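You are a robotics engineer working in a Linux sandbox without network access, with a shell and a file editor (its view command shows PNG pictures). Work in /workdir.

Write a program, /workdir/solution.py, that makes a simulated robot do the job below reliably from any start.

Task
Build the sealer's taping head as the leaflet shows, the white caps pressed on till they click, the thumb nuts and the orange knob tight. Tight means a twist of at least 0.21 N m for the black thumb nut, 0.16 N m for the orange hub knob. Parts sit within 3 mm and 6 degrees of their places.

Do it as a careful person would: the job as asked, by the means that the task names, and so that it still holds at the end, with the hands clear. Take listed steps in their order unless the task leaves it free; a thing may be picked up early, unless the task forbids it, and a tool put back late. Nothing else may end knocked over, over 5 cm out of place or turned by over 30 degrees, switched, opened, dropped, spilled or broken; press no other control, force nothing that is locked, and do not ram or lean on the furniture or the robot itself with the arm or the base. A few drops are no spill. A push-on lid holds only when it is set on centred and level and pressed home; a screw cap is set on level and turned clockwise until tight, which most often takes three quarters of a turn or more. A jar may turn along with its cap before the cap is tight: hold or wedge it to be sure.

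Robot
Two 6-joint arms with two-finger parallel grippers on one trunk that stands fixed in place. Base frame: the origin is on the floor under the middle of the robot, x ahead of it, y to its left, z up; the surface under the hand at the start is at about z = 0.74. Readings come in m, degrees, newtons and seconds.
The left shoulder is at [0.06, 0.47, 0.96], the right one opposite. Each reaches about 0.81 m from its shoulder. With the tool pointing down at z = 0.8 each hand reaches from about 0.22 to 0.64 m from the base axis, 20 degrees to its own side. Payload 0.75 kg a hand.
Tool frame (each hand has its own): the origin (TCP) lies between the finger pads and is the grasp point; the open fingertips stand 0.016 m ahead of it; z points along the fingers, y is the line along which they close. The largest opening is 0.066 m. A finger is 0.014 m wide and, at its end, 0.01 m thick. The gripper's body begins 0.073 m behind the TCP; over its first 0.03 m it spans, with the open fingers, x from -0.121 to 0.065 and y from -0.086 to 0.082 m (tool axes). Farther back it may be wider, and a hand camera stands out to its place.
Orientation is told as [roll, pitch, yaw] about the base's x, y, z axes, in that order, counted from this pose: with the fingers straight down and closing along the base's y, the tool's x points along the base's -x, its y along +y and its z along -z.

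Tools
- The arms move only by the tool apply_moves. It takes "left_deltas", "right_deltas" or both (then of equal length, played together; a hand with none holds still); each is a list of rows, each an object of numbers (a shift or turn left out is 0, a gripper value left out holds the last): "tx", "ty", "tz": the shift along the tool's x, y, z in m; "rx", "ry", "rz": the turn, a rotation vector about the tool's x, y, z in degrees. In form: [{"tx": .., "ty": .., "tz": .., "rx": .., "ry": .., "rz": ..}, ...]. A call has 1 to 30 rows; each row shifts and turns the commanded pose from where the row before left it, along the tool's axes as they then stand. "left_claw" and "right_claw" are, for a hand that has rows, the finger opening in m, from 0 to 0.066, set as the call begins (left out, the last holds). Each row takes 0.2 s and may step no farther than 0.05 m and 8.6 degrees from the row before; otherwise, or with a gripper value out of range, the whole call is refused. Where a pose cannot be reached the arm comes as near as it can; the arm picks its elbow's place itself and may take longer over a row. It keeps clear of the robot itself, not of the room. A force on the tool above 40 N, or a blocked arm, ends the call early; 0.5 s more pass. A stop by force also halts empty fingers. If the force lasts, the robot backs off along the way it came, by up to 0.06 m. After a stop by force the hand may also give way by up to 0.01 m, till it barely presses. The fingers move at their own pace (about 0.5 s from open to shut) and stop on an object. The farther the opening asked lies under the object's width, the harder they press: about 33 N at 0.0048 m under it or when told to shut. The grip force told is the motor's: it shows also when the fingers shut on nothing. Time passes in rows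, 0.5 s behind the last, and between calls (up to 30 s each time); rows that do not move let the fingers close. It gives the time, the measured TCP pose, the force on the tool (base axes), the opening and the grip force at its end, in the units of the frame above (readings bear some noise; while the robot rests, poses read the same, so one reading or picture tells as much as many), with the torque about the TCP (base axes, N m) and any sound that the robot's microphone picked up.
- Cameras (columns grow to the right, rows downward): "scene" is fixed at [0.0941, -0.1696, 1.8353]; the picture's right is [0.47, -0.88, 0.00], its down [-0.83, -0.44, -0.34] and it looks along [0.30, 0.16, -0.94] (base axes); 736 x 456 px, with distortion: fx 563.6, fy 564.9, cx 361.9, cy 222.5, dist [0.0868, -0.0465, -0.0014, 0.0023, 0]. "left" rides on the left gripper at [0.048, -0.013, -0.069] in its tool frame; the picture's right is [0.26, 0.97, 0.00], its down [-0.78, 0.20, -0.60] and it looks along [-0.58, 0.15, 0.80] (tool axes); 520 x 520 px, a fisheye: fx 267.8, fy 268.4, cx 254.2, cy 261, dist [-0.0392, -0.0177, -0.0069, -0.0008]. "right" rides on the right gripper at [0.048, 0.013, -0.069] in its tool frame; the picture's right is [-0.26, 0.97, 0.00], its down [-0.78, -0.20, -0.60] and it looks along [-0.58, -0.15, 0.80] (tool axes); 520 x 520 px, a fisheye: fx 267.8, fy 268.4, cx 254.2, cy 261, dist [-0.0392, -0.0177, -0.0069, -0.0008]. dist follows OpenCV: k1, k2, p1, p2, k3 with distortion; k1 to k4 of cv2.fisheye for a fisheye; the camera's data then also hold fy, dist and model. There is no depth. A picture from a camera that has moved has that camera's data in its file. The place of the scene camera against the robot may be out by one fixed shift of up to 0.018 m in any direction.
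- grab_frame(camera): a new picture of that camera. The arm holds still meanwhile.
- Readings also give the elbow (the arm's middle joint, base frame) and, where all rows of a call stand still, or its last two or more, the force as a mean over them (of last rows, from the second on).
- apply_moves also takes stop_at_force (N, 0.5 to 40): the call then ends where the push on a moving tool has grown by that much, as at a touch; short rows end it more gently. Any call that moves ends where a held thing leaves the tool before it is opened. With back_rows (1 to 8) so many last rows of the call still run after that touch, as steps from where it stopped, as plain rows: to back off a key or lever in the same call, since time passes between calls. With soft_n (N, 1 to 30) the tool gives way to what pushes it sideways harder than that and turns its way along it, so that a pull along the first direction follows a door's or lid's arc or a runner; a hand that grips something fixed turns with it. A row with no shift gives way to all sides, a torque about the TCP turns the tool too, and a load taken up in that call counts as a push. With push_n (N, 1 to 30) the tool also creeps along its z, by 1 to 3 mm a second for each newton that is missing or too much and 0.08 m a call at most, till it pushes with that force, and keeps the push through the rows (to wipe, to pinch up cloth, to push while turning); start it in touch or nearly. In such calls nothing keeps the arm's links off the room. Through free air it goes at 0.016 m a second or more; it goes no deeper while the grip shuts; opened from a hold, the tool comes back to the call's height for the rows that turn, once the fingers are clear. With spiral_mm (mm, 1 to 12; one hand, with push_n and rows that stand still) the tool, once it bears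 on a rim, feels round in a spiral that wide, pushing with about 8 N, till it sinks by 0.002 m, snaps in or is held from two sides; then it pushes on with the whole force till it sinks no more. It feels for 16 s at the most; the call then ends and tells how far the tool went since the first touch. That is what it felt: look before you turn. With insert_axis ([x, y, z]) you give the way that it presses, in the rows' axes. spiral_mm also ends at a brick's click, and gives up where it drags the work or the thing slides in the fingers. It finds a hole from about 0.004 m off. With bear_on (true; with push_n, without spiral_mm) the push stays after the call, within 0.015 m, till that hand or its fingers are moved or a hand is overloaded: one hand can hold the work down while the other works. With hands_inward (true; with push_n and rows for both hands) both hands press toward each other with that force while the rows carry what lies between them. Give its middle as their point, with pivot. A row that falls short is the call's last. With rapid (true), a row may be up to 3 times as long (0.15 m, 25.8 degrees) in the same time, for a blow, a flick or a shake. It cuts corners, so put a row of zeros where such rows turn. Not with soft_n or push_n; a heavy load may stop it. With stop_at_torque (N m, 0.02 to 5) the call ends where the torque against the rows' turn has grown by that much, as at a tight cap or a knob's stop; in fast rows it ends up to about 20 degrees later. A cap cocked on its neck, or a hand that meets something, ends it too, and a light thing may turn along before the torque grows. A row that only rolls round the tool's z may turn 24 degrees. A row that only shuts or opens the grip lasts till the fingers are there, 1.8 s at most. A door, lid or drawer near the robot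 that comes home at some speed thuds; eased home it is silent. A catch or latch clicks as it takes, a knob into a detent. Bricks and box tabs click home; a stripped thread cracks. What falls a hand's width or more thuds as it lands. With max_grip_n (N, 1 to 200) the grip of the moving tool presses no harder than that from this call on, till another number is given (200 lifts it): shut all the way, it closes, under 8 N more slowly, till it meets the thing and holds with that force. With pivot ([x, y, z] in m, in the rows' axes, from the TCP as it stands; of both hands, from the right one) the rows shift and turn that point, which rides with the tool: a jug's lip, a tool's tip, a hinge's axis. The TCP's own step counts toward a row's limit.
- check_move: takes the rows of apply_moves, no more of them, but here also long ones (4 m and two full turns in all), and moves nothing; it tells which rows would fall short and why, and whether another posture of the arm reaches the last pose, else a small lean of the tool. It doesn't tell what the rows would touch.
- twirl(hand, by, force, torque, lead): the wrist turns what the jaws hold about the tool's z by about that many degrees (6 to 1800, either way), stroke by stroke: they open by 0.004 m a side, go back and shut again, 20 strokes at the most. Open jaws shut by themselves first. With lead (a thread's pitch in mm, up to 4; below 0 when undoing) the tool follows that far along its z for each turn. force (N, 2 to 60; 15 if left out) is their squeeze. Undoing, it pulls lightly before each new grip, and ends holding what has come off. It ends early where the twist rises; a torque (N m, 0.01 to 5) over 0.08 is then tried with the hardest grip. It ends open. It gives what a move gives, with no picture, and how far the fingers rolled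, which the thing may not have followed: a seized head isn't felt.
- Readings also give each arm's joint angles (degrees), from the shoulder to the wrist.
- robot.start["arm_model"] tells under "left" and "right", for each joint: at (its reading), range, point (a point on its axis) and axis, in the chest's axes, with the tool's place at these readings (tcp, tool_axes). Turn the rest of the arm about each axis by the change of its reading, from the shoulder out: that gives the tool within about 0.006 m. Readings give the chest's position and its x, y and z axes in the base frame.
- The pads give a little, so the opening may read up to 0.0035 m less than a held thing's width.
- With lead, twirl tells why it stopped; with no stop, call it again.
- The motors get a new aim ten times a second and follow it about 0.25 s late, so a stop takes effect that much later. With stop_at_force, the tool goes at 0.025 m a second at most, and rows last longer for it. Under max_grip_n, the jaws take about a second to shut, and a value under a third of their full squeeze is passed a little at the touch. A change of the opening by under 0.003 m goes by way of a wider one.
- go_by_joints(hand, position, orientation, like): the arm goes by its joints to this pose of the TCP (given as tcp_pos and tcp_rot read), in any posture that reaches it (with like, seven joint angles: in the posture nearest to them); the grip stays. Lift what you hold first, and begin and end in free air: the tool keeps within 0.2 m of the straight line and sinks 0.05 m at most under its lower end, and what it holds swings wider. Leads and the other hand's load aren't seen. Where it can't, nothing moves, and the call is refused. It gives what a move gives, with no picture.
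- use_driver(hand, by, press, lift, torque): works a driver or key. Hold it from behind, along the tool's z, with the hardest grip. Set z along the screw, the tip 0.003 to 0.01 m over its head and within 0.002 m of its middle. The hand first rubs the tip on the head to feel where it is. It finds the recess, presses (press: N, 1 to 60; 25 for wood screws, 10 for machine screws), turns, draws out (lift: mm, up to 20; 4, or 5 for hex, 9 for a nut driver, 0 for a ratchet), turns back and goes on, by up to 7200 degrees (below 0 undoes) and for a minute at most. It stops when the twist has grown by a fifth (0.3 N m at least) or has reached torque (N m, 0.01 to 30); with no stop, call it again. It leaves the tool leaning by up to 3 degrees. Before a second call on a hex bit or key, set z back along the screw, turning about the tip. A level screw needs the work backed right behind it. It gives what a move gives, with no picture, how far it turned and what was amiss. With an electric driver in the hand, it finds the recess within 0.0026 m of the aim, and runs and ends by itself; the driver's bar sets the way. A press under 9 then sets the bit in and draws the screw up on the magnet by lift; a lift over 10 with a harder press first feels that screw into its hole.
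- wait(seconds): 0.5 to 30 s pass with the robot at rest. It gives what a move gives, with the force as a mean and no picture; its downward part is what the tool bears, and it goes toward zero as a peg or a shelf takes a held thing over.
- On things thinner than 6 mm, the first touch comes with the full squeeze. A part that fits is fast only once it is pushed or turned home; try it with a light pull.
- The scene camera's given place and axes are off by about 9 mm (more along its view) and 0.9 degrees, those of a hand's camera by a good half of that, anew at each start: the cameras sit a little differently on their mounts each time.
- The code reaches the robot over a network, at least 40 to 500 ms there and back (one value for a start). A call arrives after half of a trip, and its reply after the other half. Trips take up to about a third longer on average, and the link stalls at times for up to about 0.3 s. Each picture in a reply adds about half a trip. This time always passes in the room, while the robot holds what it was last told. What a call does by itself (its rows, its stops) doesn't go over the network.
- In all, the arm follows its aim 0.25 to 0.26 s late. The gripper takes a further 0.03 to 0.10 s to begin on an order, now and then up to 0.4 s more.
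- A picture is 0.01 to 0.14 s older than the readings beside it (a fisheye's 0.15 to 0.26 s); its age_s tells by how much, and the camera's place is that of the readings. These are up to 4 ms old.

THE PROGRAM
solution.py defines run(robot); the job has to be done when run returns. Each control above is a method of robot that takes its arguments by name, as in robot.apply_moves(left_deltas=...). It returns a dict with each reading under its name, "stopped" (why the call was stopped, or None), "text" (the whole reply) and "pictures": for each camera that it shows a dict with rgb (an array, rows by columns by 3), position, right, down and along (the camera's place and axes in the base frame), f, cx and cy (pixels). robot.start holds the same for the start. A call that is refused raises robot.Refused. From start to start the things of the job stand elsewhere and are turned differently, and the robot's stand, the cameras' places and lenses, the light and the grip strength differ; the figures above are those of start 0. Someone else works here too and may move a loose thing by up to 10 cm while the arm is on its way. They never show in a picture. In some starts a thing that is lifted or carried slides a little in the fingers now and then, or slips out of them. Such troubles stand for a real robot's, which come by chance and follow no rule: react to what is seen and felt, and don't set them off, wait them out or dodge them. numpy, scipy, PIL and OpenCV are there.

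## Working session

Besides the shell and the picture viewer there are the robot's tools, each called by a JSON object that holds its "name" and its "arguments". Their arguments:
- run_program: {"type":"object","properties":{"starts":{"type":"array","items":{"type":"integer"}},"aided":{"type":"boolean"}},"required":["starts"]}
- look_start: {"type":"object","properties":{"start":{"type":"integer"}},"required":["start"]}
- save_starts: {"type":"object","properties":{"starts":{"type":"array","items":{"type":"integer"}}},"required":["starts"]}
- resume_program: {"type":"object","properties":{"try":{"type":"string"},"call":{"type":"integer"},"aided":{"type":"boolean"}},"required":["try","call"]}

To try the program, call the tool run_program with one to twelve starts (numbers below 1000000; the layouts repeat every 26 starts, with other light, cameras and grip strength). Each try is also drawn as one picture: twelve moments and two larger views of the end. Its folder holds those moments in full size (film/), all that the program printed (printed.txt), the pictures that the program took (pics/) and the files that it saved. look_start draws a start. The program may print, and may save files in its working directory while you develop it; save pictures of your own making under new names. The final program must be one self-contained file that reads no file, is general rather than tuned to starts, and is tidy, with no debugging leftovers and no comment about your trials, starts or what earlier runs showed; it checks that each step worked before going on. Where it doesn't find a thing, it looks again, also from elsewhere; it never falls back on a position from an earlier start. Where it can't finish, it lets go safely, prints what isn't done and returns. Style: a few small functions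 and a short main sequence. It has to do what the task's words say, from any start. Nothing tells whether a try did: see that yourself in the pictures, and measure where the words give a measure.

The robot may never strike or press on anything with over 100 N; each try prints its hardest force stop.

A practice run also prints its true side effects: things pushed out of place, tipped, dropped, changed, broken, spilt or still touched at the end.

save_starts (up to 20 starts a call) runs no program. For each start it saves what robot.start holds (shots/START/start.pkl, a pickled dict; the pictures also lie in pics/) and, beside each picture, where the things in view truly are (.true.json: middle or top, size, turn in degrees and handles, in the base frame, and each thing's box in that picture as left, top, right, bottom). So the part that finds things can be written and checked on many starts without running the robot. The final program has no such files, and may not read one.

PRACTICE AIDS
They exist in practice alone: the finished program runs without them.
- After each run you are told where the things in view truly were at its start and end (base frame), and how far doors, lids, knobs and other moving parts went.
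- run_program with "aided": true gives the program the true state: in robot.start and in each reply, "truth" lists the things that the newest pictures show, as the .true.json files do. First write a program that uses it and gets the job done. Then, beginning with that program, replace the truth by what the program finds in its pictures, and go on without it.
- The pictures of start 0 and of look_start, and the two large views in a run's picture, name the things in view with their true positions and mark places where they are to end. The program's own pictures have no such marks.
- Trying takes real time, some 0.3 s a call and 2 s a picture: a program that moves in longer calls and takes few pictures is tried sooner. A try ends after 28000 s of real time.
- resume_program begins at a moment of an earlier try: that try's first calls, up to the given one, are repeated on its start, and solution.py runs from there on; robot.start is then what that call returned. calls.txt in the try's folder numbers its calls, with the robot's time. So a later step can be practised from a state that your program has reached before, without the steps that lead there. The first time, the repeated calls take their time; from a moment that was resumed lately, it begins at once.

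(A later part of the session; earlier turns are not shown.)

View /workdir/runs/033_start670/film.png

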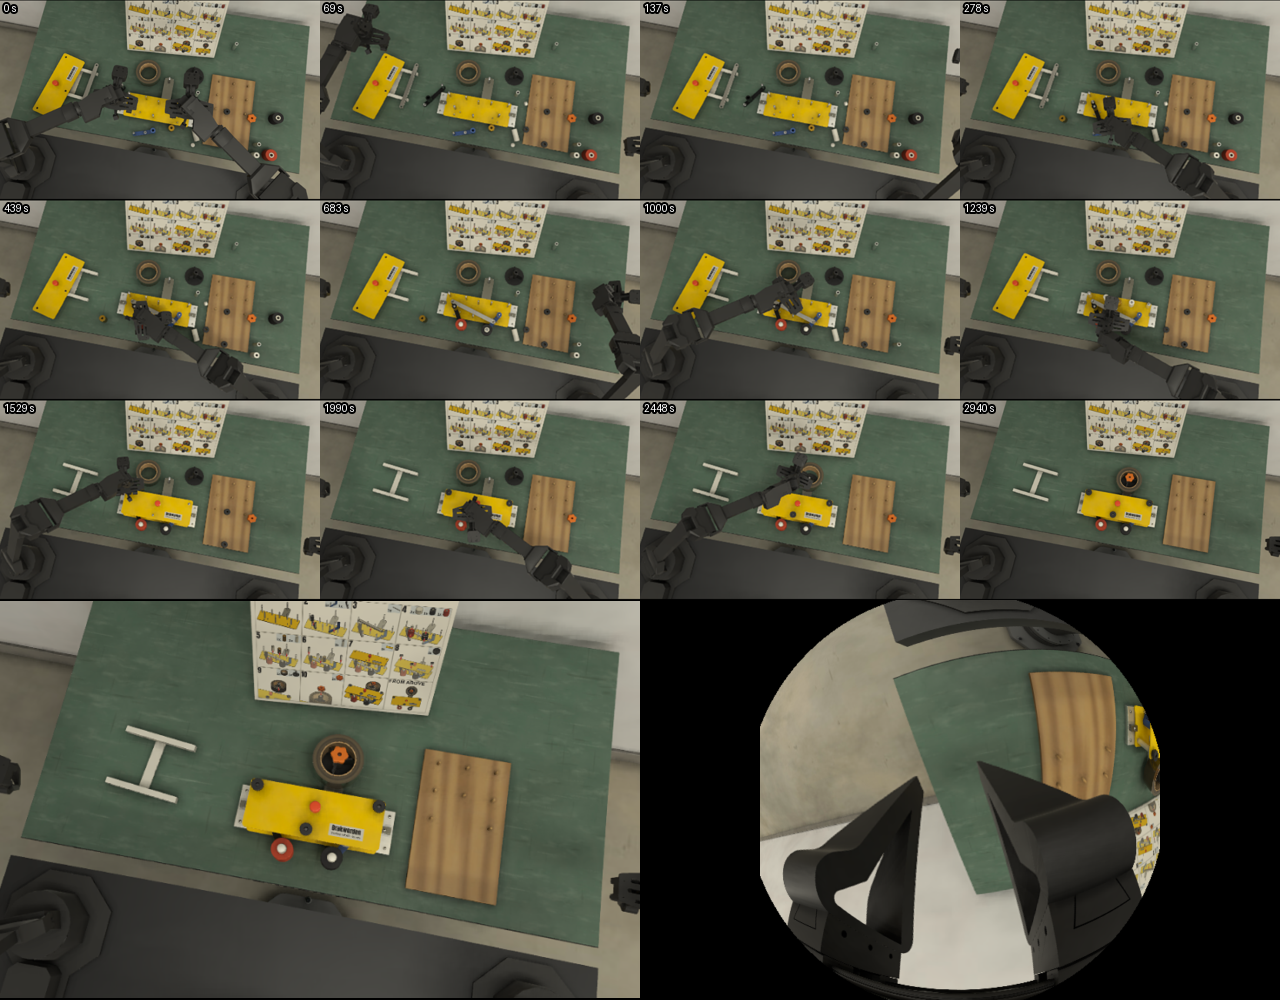

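View /workdir/tmp/ends_a.png

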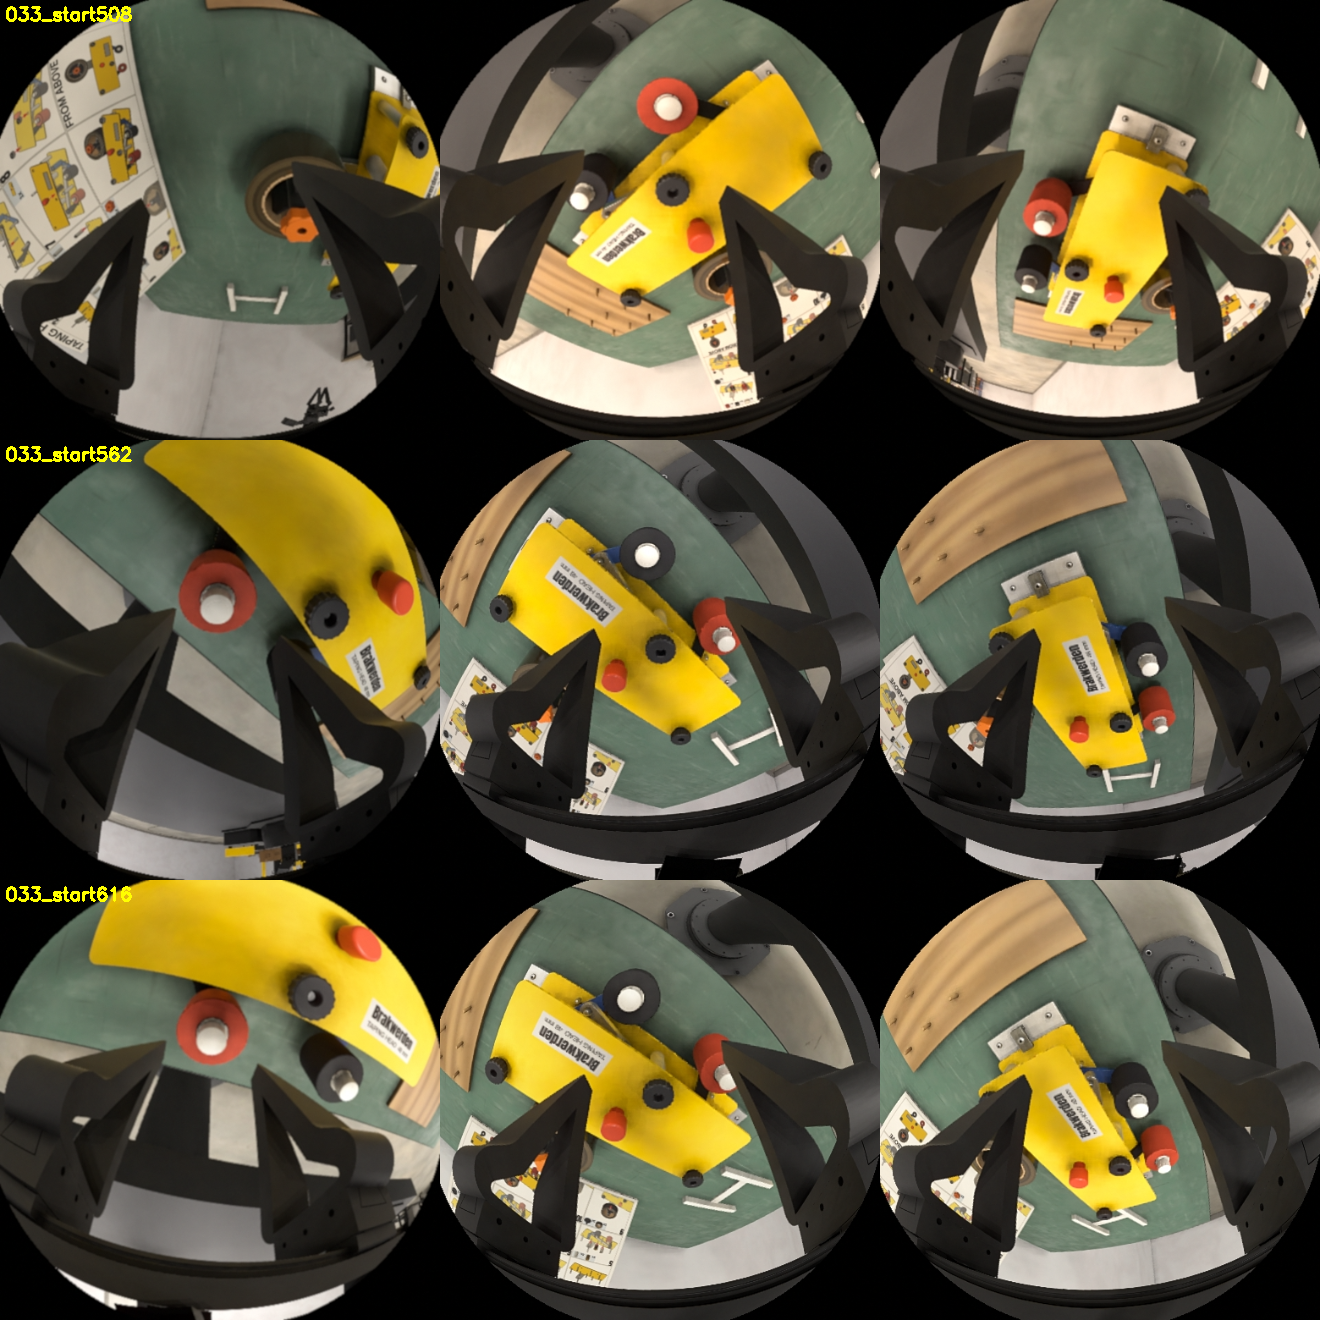

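View /workdir/tmp/ends_b.png

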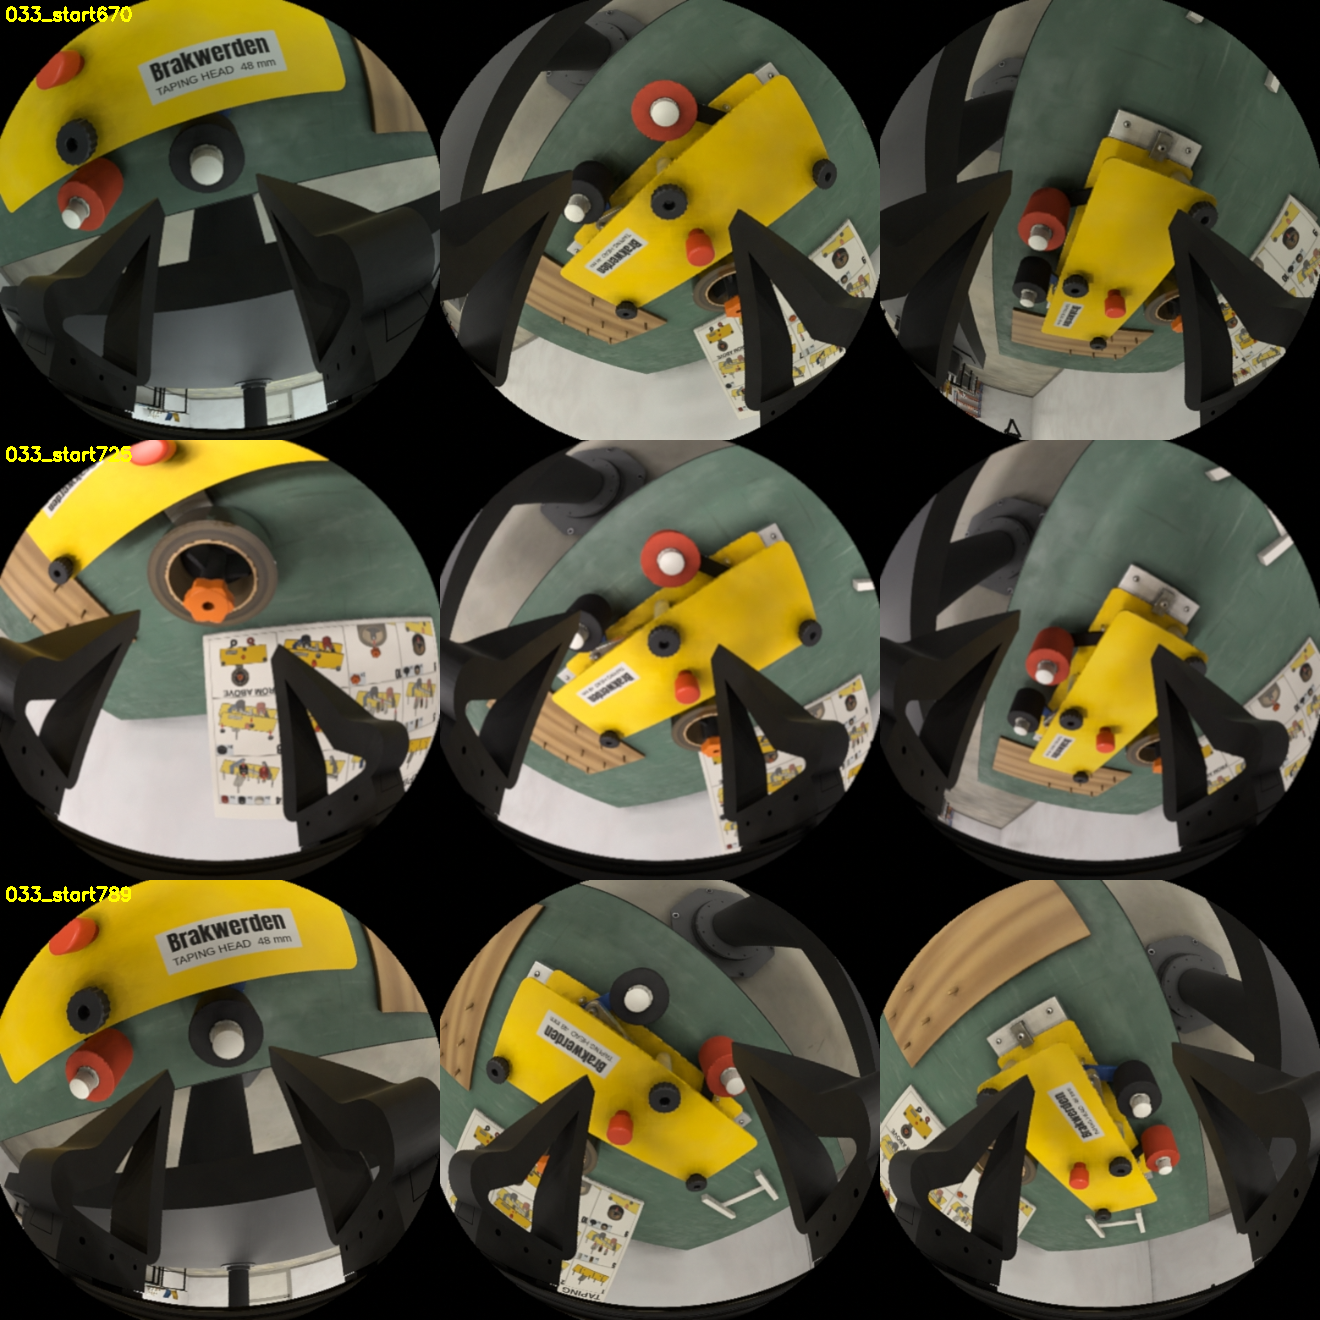

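{"name": "run_program", "arguments": {"starts": [819,851,879,1040,1076,1109]}}

```text
start 819: the program ran to its end; ended at 2738 s after 1185 calls; force stops 1, the hardest at 51 N; side effects: none; picture: runs/034_start819/film.png
truly, at the start (base frame, m): black swing arm middle [0.482, 0.171, 0.773], turned -16.0 degrees; red rubber roller middle [0.449, -0.537, 0.765], turned 108.0 degrees; blue swing arm middle [0.341, 0.06, 0.773], turned 54.0 degrees; black rubber roller middle [0.447, -0.451, 0.775], turned 58.0 degrees; link bar middle [0.446, 0.276, 0.76], turned -9.0 degrees; white guide roller middle [0.37, -0.433, 0.777], turned 166.0 degrees; knurled brass roller middle [0.35, -0.535, 0.767], turned 142.0 degrees; white guide roller middle [0.578, -0.511, 0.751], turned 179.0 degrees; spacer tube middle [0.284, -0.41, 0.77], turned 39.0 degrees; spacer tube middle [0.422, -0.354, 0.78], turned -78.0 degrees; spacer tube middle [0.727, -0.388, 0.77], turned -80.0 degrees; yellow cover plate middle [0.528, 0.437, 0.77], turned -5.0 degrees; tape hub middle [0.578, -0.172, 0.773], turned -89.0 degrees; small tape roll middle [0.585, 0.044, 0.764], turned 86.0 degrees; axle cap middle [0.311, -0.075, 0.747], turned -108.0 degrees; axle cap middle [0.485, -0.372, 0.757], turned -136.0 degrees
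truly, at the end (base frame, m): black swing arm middle [0.393, 0.036, 0.789], turned -148.0 degrees; red rubber roller middle [0.344, 0.005, 0.787], turned 110.0 degrees; blue swing arm middle [0.379, -0.128, 0.789], turned 149.0 degrees; black rubber roller middle [0.343, -0.105, 0.786], turned -136.0 degrees; link bar middle [0.414, -0.033, 0.775], turned -106.0 degrees; spacer tube middle [0.467, -0.183, 0.786], turned 22.0 degrees; spacer tube middle [0.469, 0.084, 0.786], turned -122.0 degrees; spacer tube middle [0.391, -0.037, 0.786], turned -77.0 degrees; yellow cover plate middle [0.43, -0.049, 0.833], turned -90.0 degrees; tape hub middle [0.566, -0.079, 0.789], turned -90.0 degrees; small tape roll middle [0.567, -0.079, 0.784], turned 146.0 degrees; axle cap middle [0.341, -0.106, 0.82], turned 101.0 degrees; axle cap middle [0.343, 0.005, 0.821], turned 75.0 degrees; black thumb nut middle [0.391, -0.038, 0.828], turned 8.0 degrees; black thumb nut middle [0.468, -0.184, 0.828], turned -101.0 degrees; black thumb nut middle [0.468, 0.084, 0.828], turned 150.0 degrees
The nut is screwed down: it bore 0.44 N m.
The nut is screwed down: it bore 0.38 N m.
Trouble with the nut: the hand is held up.
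The nut is screwed down: it bore 0.48 N m.
The knob is screwed down: it bore 0.73 N m.
The taping head is built.

start 851: the program ran to its end; ended at 2938 s after 1245 calls; force stops 1, the hardest at 40 N; side effects: none; picture: runs/034_start851/film.png
truly, at the start (base frame, m): black swing arm middle [0.371, 0.153, 0.773], turned 10.0 degrees; red rubber roller middle [0.771, -0.435, 0.765], turned -154.0 degrees; blue swing arm middle [0.58, 0.185, 0.773], turned -5.0 degrees; black rubber roller middle [0.406, -0.458, 0.775], turned 174.0 degrees; link bar middle [0.465, 0.281, 0.76], turned 18.0 degrees; white guide roller middle [0.356, -0.112, 0.767], turned 127.0 degrees; knurled brass roller middle [0.684, -0.317, 0.754], turned -93.0 degrees; white guide roller middle [0.645, -0.534, 0.767], turned -95.0 degrees; spacer tube middle [0.331, -0.508, 0.747], turned 16.0 degrees; spacer tube middle [0.585, -0.516, 0.77], turned -135.0 degrees; spacer tube middle [0.469, -0.508, 0.747], turned -2.0 degrees; yellow cover plate middle [0.438, 0.435, 0.773], turned -138.0 degrees; tape hub middle [0.614, -0.168, 0.773], turned -173.0 degrees; small tape roll middle [0.595, 0.069, 0.764], turned 63.0 degrees; axle cap middle [0.637, -0.359, 0.757], turned -89.0 degrees; axle cap middle [0.356, -0.253, 0.747], turned -31.0 degrees
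truly, at the end (base frame, m): black swing arm middle [0.393, 0.036, 0.789], turned -148.0 degrees; red rubber roller middle [0.344, 0.004, 0.787], turned -167.0 degrees; blue swing arm middle [0.379, -0.129, 0.789], turned 149.0 degrees; black rubber roller middle [0.342, -0.106, 0.786], turned -21.0 degrees; link bar middle [0.413, -0.032, 0.775], turned 74.0 degrees; knurled brass roller middle [0.457, -0.051, 0.783], turned 149.0 degrees; white guide roller middle [0.464, -0.107, 0.783], turned -110.0 degrees; spacer tube middle [0.468, -0.184, 0.786], turned -157.0 degrees; spacer tube middle [0.469, 0.084, 0.786], turned -101.0 degrees; spacer tube middle [0.391, -0.039, 0.786], turned -147.0 degrees; yellow cover plate middle [0.429, -0.049, 0.833], turned -90.0 degrees; tape hub middle [0.565, -0.08, 0.789], turned -165.0 degrees; small tape roll middle [0.565, -0.08, 0.784], turned 63.0 degrees; axle cap middle [0.341, -0.106, 0.82], turned -165.0 degrees; axle cap middle [0.343, 0.005, 0.821], turned 91.0 degrees; black thumb nut middle [0.468, 0.084, 0.828], turned -113.0 degrees
The nut is screwed down: it bore 0.32 N m.
The nut is screwed down: it bore 0.38 N m.
The nut is screwed down: it bore 0.47 N m.
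The knob is screwed down: it bore 0.58 N m.
The taping head is built.

start 879: the program ran to its end; ended at 2924 s after 1356 calls; force stops 0; side effects: none; picture: runs/034_start879/film.png
truly, at the start (base frame, m): black swing arm middle [0.334, 0.019, 0.773], turned 112.0 degrees; red rubber roller middle [0.756, -0.295, 0.765], turned 51.0 degrees; blue swing arm middle [0.549, 0.2, 0.773], turned 145.0 degrees; black rubber roller middle [0.646, -0.201, 0.765], turned 0.0 degrees; link bar middle [0.415, 0.287, 0.76], turned -1.0 degrees; white guide roller middle [0.64, -0.536, 0.767], turned 134.0 degrees; knurled brass roller middle [0.773, -0.414, 0.767], turned 129.0 degrees; white guide roller middle [0.555, -0.509, 0.751], turned 176.0 degrees; spacer tube middle [0.707, -0.233, 0.77], turned -36.0 degrees; spacer tube middle [0.36, -0.12, 0.77], turned 2.0 degrees; spacer tube middle [0.344, -0.515, 0.77], turned -27.0 degrees; yellow cover plate middle [0.416, 0.382, 0.773], turned -1.0 degrees; tape hub middle [0.545, -0.162, 0.773], turned 91.0 degrees; small tape roll middle [0.574, 0.056, 0.764], turned -177.0 degrees; axle cap middle [0.517, -0.361, 0.757], turned 122.0 degrees; axle cap middle [0.321, -0.243, 0.747], turned -116.0 degrees
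truly, at the end (base frame, m): black swing arm middle [0.393, 0.037, 0.789], turned -149.0 degrees; red rubber roller middle [0.343, 0.006, 0.787], turned 25.0 degrees; blue swing arm middle [0.379, -0.129, 0.789], turned 149.0 degrees; black rubber roller middle [0.342, -0.106, 0.786], turned 116.0 degrees; link bar middle [0.413, -0.032, 0.775], turned -106.0 degrees; white guide roller middle [0.466, 0.008, 0.783], turned 134.0 degrees; knurled brass roller middle [0.457, -0.05, 0.783], turned -140.0 degrees; white guide roller middle [0.463, -0.108, 0.783], turned -53.0 degrees; spacer tube middle [0.391, -0.037, 0.786], turned -52.0 degrees; spacer tube middle [0.468, -0.183, 0.786], turned -71.0 degrees; yellow cover plate middle [0.43, -0.049, 0.833], turned -90.0 degrees; tape hub middle [0.565, -0.079, 0.789], turned 76.0 degrees; small tape roll middle [0.565, -0.078, 0.784], turned -161.0 degrees; axle cap middle [0.341, -0.106, 0.82], turned -115.0 degrees; axle cap middle [0.343, 0.006, 0.821], turned 49.0 degrees; black thumb nut middle [0.468, 0.084, 0.828], turned 75.0 degrees
Trouble with the red roller: the red roller is not where it was.
The nut is screwed down: it bore 0.29 N m.
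The nut is screwed down: it bore 0.33 N m.
The nut is screwed down: it bore 0.29 N m.
The knob is screwed down: it bore 0.46 N m.
The taping head is built.

start 1040: the program ran to its end; ended at 1688 s after 703 calls; force stops 0; side effects: none; picture: runs/034_start1040/film.png
truly, at the start (base frame, m): black swing arm middle [0.431, 0.262, 0.773], turned -6.0 degrees; red rubber roller middle [0.364, -0.282, 0.775], turned -178.0 degrees; blue swing arm middle [0.608, 0.241, 0.773], turned -1.0 degrees; black rubber roller middle [0.463, -0.461, 0.765], turned 17.0 degrees; link bar middle [0.476, 0.342, 0.76], turned -4.0 degrees; white guide roller middle [0.419, -0.364, 0.777], turned 73.0 degrees; knurled brass roller middle [0.734, -0.269, 0.767], turned -71.0 degrees; white guide roller middle [0.463, -0.315, 0.777], turned 57.0 degrees; spacer tube middle [0.364, -0.15, 0.77], turned 67.0 degrees; spacer tube middle [0.346, -0.101, 0.77], turned -9.0 degrees; spacer tube middle [0.495, -0.258, 0.78], turned -76.0 degrees; yellow cover plate middle [0.521, 0.487, 0.773], turned 11.0 degrees; tape hub middle [0.603, -0.056, 0.773], turned -168.0 degrees; small tape roll middle [0.561, 0.132, 0.764], turned 76.0 degrees; axle cap middle [0.604, 0.026, 0.747], turned -153.0 degrees; axle cap middle [0.657, -0.151, 0.747], turned 122.0 degrees
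truly, at the end (base frame, m): black swing arm middle [0.392, 0.138, 0.789], turned -155.0 degrees; red rubber roller middle [0.338, 0.114, 0.787], turned 74.0 degrees; blue swing arm middle [0.379, -0.029, 0.789], turned 149.0 degrees; black rubber roller middle [0.342, -0.007, 0.786], turned 152.0 degrees; link bar middle [0.414, 0.066, 0.775], turned -107.0 degrees; white guide roller middle [0.419, -0.364, 0.777], turned 73.0 degrees; knurled brass roller middle [0.734, -0.269, 0.767], turned -71.0 degrees; white guide roller middle [0.463, -0.315, 0.777], turned 57.0 degrees; spacer tube middle [0.364, -0.15, 0.77], turned 67.0 degrees; spacer tube middle [0.346, -0.101, 0.77], turned -9.0 degrees; spacer tube middle [0.495, -0.258, 0.78], turned -76.0 degrees; yellow cover plate middle [0.521, 0.487, 0.773], turned 11.0 degrees; tape hub middle [0.544, -0.116, 0.773], turned 166.0 degrees; small tape roll middle [0.309, 0.303, 0.764], turned -149.0 degrees; axle cap middle [0.617, 0.017, 0.747], turned -156.0 degrees; axle cap middle [0.338, 0.114, 0.821], turned 115.0 degrees
Trouble with the cap: the cap is not where it was.
Trouble with the cap: the cap is not where it was.
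Not finished: the cap could not be fitted: the cap is not where it was. Not fitted: cap, white roller, brass roller, white roller, tube, tube, tube, cover, nut, nut, nut, hub, roll, knob.

start 1076: the program ran to its end; ended at 3422 s after 1566 calls; force stops 1, the hardest at 40 N; side effects: none; picture: runs/034_start1076/film.png
truly, at the start (base frame, m): black swing arm middle [0.445, 0.245, 0.773], turned -172.0 degrees; red rubber roller middle [0.621, -0.378, 0.775], turned -98.0 degrees; blue swing arm middle [0.667, 0.037, 0.773], turned -23.0 degrees; black rubber roller middle [0.531, -0.504, 0.765], turned -147.0 degrees; link bar middle [0.536, 0.309, 0.76], turned -4.0 degrees; white guide roller middle [0.615, -0.48, 0.767], turned -85.0 degrees; knurled brass roller middle [0.705, -0.464, 0.767], turned 25.0 degrees; white guide roller middle [0.44, -0.385, 0.777], turned 61.0 degrees; spacer tube middle [0.347, -0.287, 0.77], turned 105.0 degrees; spacer tube middle [0.518, -0.369, 0.78], turned 84.0 degrees; spacer tube middle [0.367, -0.511, 0.77], turned 91.0 degrees; yellow cover plate middle [0.542, 0.404, 0.773], turned -4.0 degrees; tape hub middle [0.61, -0.135, 0.773], turned -38.0 degrees; small tape roll middle [0.635, 0.188, 0.764], turned -104.0 degrees; axle cap middle [0.399, -0.204, 0.747], turned -70.0 degrees; axle cap middle [0.401, 0.016, 0.747], turned 74.0 degrees
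truly, at the end (base frame, m): black swing arm middle [0.443, 0.086, 0.789], turned -148.0 degrees; red rubber roller middle [0.394, 0.054, 0.787], turned -7.0 degrees; blue swing arm middle [0.429, -0.079, 0.789], turned 149.0 degrees; black rubber roller middle [0.392, -0.056, 0.786], turned 31.0 degrees; link bar middle [0.463, 0.017, 0.775], turned -106.0 degrees; spacer tube middle [0.518, 0.134, 0.786], turned 45.0 degrees; spacer tube middle [0.517, -0.134, 0.786], turned 160.0 degrees; spacer tube middle [0.441, 0.012, 0.786], turned 80.0 degrees; yellow cover plate middle [0.48, -0.001, 0.833], turned -90.0 degrees; tape hub middle [0.615, -0.03, 0.789], turned -61.0 degrees; small tape roll middle [0.613, -0.03, 0.784], turned -44.0 degrees; axle cap middle [0.391, -0.057, 0.82], turned -10.0 degrees; axle cap middle [0.394, 0.054, 0.821], turned -103.0 degrees; black thumb nut middle [0.518, -0.134, 0.828], turned -6.0 degrees; black thumb nut middle [0.518, 0.134, 0.828], turned -28.0 degrees; black thumb nut middle [0.441, 0.012, 0.828], turned -45.0 degrees
The nut is screwed down: it bore 0.52 N m.
The nut is screwed down: it bore 0.43 N m.
The nut is screwed down: it bore 0.34 N m.
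The knob is screwed down: it bore 0.69 N m.
The taping head is built.

start 1109: the program ran to its end; ended at 2986 s after 1318 calls; force stops 0; side effects: none; picture: runs/034_start1109/film.png
truly, at the start (base frame, m): black swing arm middle [0.353, 0.176, 0.773], turned 25.0 degrees; red rubber roller middle [0.544, -0.31, 0.775], turned 94.0 degrees; blue swing arm middle [0.53, 0.147, 0.773], turned -52.0 degrees; black rubber roller middle [0.619, -0.555, 0.765], turned -150.0 degrees; link bar middle [0.533, 0.282, 0.76], turned -19.0 degrees; white guide roller middle [0.528, -0.212, 0.751], turned -108.0 degrees; knurled brass roller middle [0.331, -0.121, 0.767], turned 17.0 degrees; white guide roller middle [0.502, -0.247, 0.751], turned -174.0 degrees; spacer tube middle [0.386, -0.383, 0.78], turned 173.0 degrees; spacer tube middle [0.755, -0.431, 0.77], turned 6.0 degrees; spacer tube middle [0.387, -0.21, 0.782], turned 30.0 degrees; yellow cover plate middle [0.624, 0.425, 0.772], turned -43.0 degrees; tape hub middle [0.599, -0.143, 0.773], turned -92.0 degrees; small tape roll middle [0.579, 0.008, 0.764], turned -101.0 degrees; axle cap middle [0.408, -0.433, 0.757], turned 179.0 degrees; axle cap middle [0.436, -0.554, 0.747], turned -3.0 degrees
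truly, at the end (base frame, m): black swing arm middle [0.393, 0.036, 0.789], turned -148.0 degrees; red rubber roller middle [0.343, 0.005, 0.787], turned 8.0 degrees; blue swing arm middle [0.38, -0.128, 0.789], turned 148.0 degrees; black rubber roller middle [0.343, -0.105, 0.786], turned 11.0 degrees; link bar middle [0.413, -0.033, 0.775], turned -106.0 degrees; spacer tube middle [0.468, -0.184, 0.786], turned -97.0 degrees; spacer tube middle [0.392, -0.038, 0.786], turned 6.0 degrees; yellow cover plate middle [0.431, -0.049, 0.833], turned -90.0 degrees; tape hub middle [0.564, -0.08, 0.789], turned -75.0 degrees; small tape roll middle [0.564, -0.081, 0.784], turned 170.0 degrees; axle cap middle [0.343, 0.005, 0.821], turned 105.0 degrees; axle cap middle [0.342, -0.105, 0.82], turned 130.0 degrees; black thumb nut middle [0.468, -0.184, 0.828], turned -102.0 degrees; black thumb nut middle [0.468, 0.084, 0.828], turned -91.0 degrees; black thumb nut middle [0.391, -0.038, 0.828], turned 60.0 degrees; orange hub knob middle [0.565, -0.08, 0.832], turned 89.0 degrees
The nut is screwed down: it bore 0.27 N m.
The nut is screwed down: it bore 0.45 N m.
The nut is screwed down: it bore 0.53 N m.
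Trouble with the knob: the knob is not where it was.
The knob is screwed down: it bore 0.46 N m.
The taping head is built.
```

```bash
cd /workdir && ls runs/034_start1040/pics | wc -l && ls runs/034_start1040/pics | grep png | sort -n | tail -70 | tr '\n' ' ' && cmp solution.py runs/034_start1040/solution.py && cp solution.py tmp/solution_v20.py && rm -rf tmp/src_v20 && cp -r src tmp/src_v20
```

```text
344
512_left.png 514_left.png 516_left.png 518_left.png 520_left.png 522_left.png 524_left.png 526_left.png 528_left.png 540_left.png 542_left.png 544_left.png 546_left.png 548_left.png 550_left.png 552_left.png 569_left.png 571_left.png 573_left.png 575_left.png 577_left.png 579_left.png 581_left.png 600_left.png 602_left.png 604_left.png 606_left.png 608_left.png 610_left.png 612_left.png 629_left.png 631_left.png 633_left.png 635_left.png 637_left.png 639_left.png 641_left.png 657_left.png 659_left.png 661_left.png 663_left.png 665_left.png 667_left.png 669_left.png 684_left.png 687_left.png 689_left.png 691_left.png 693_left.png 696_left.png 698_left.png 708_left.png 710_left.png 712_left.png 714_left.png 716_left.png 720_left.png 722_left.png 731_left.png 733_left.png 735_left.png 737_left.png 739_left.png 742_left.png 744_left.png 752_left.png 754_left.png 757_left.png 759_left.png 761_left.png 
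```

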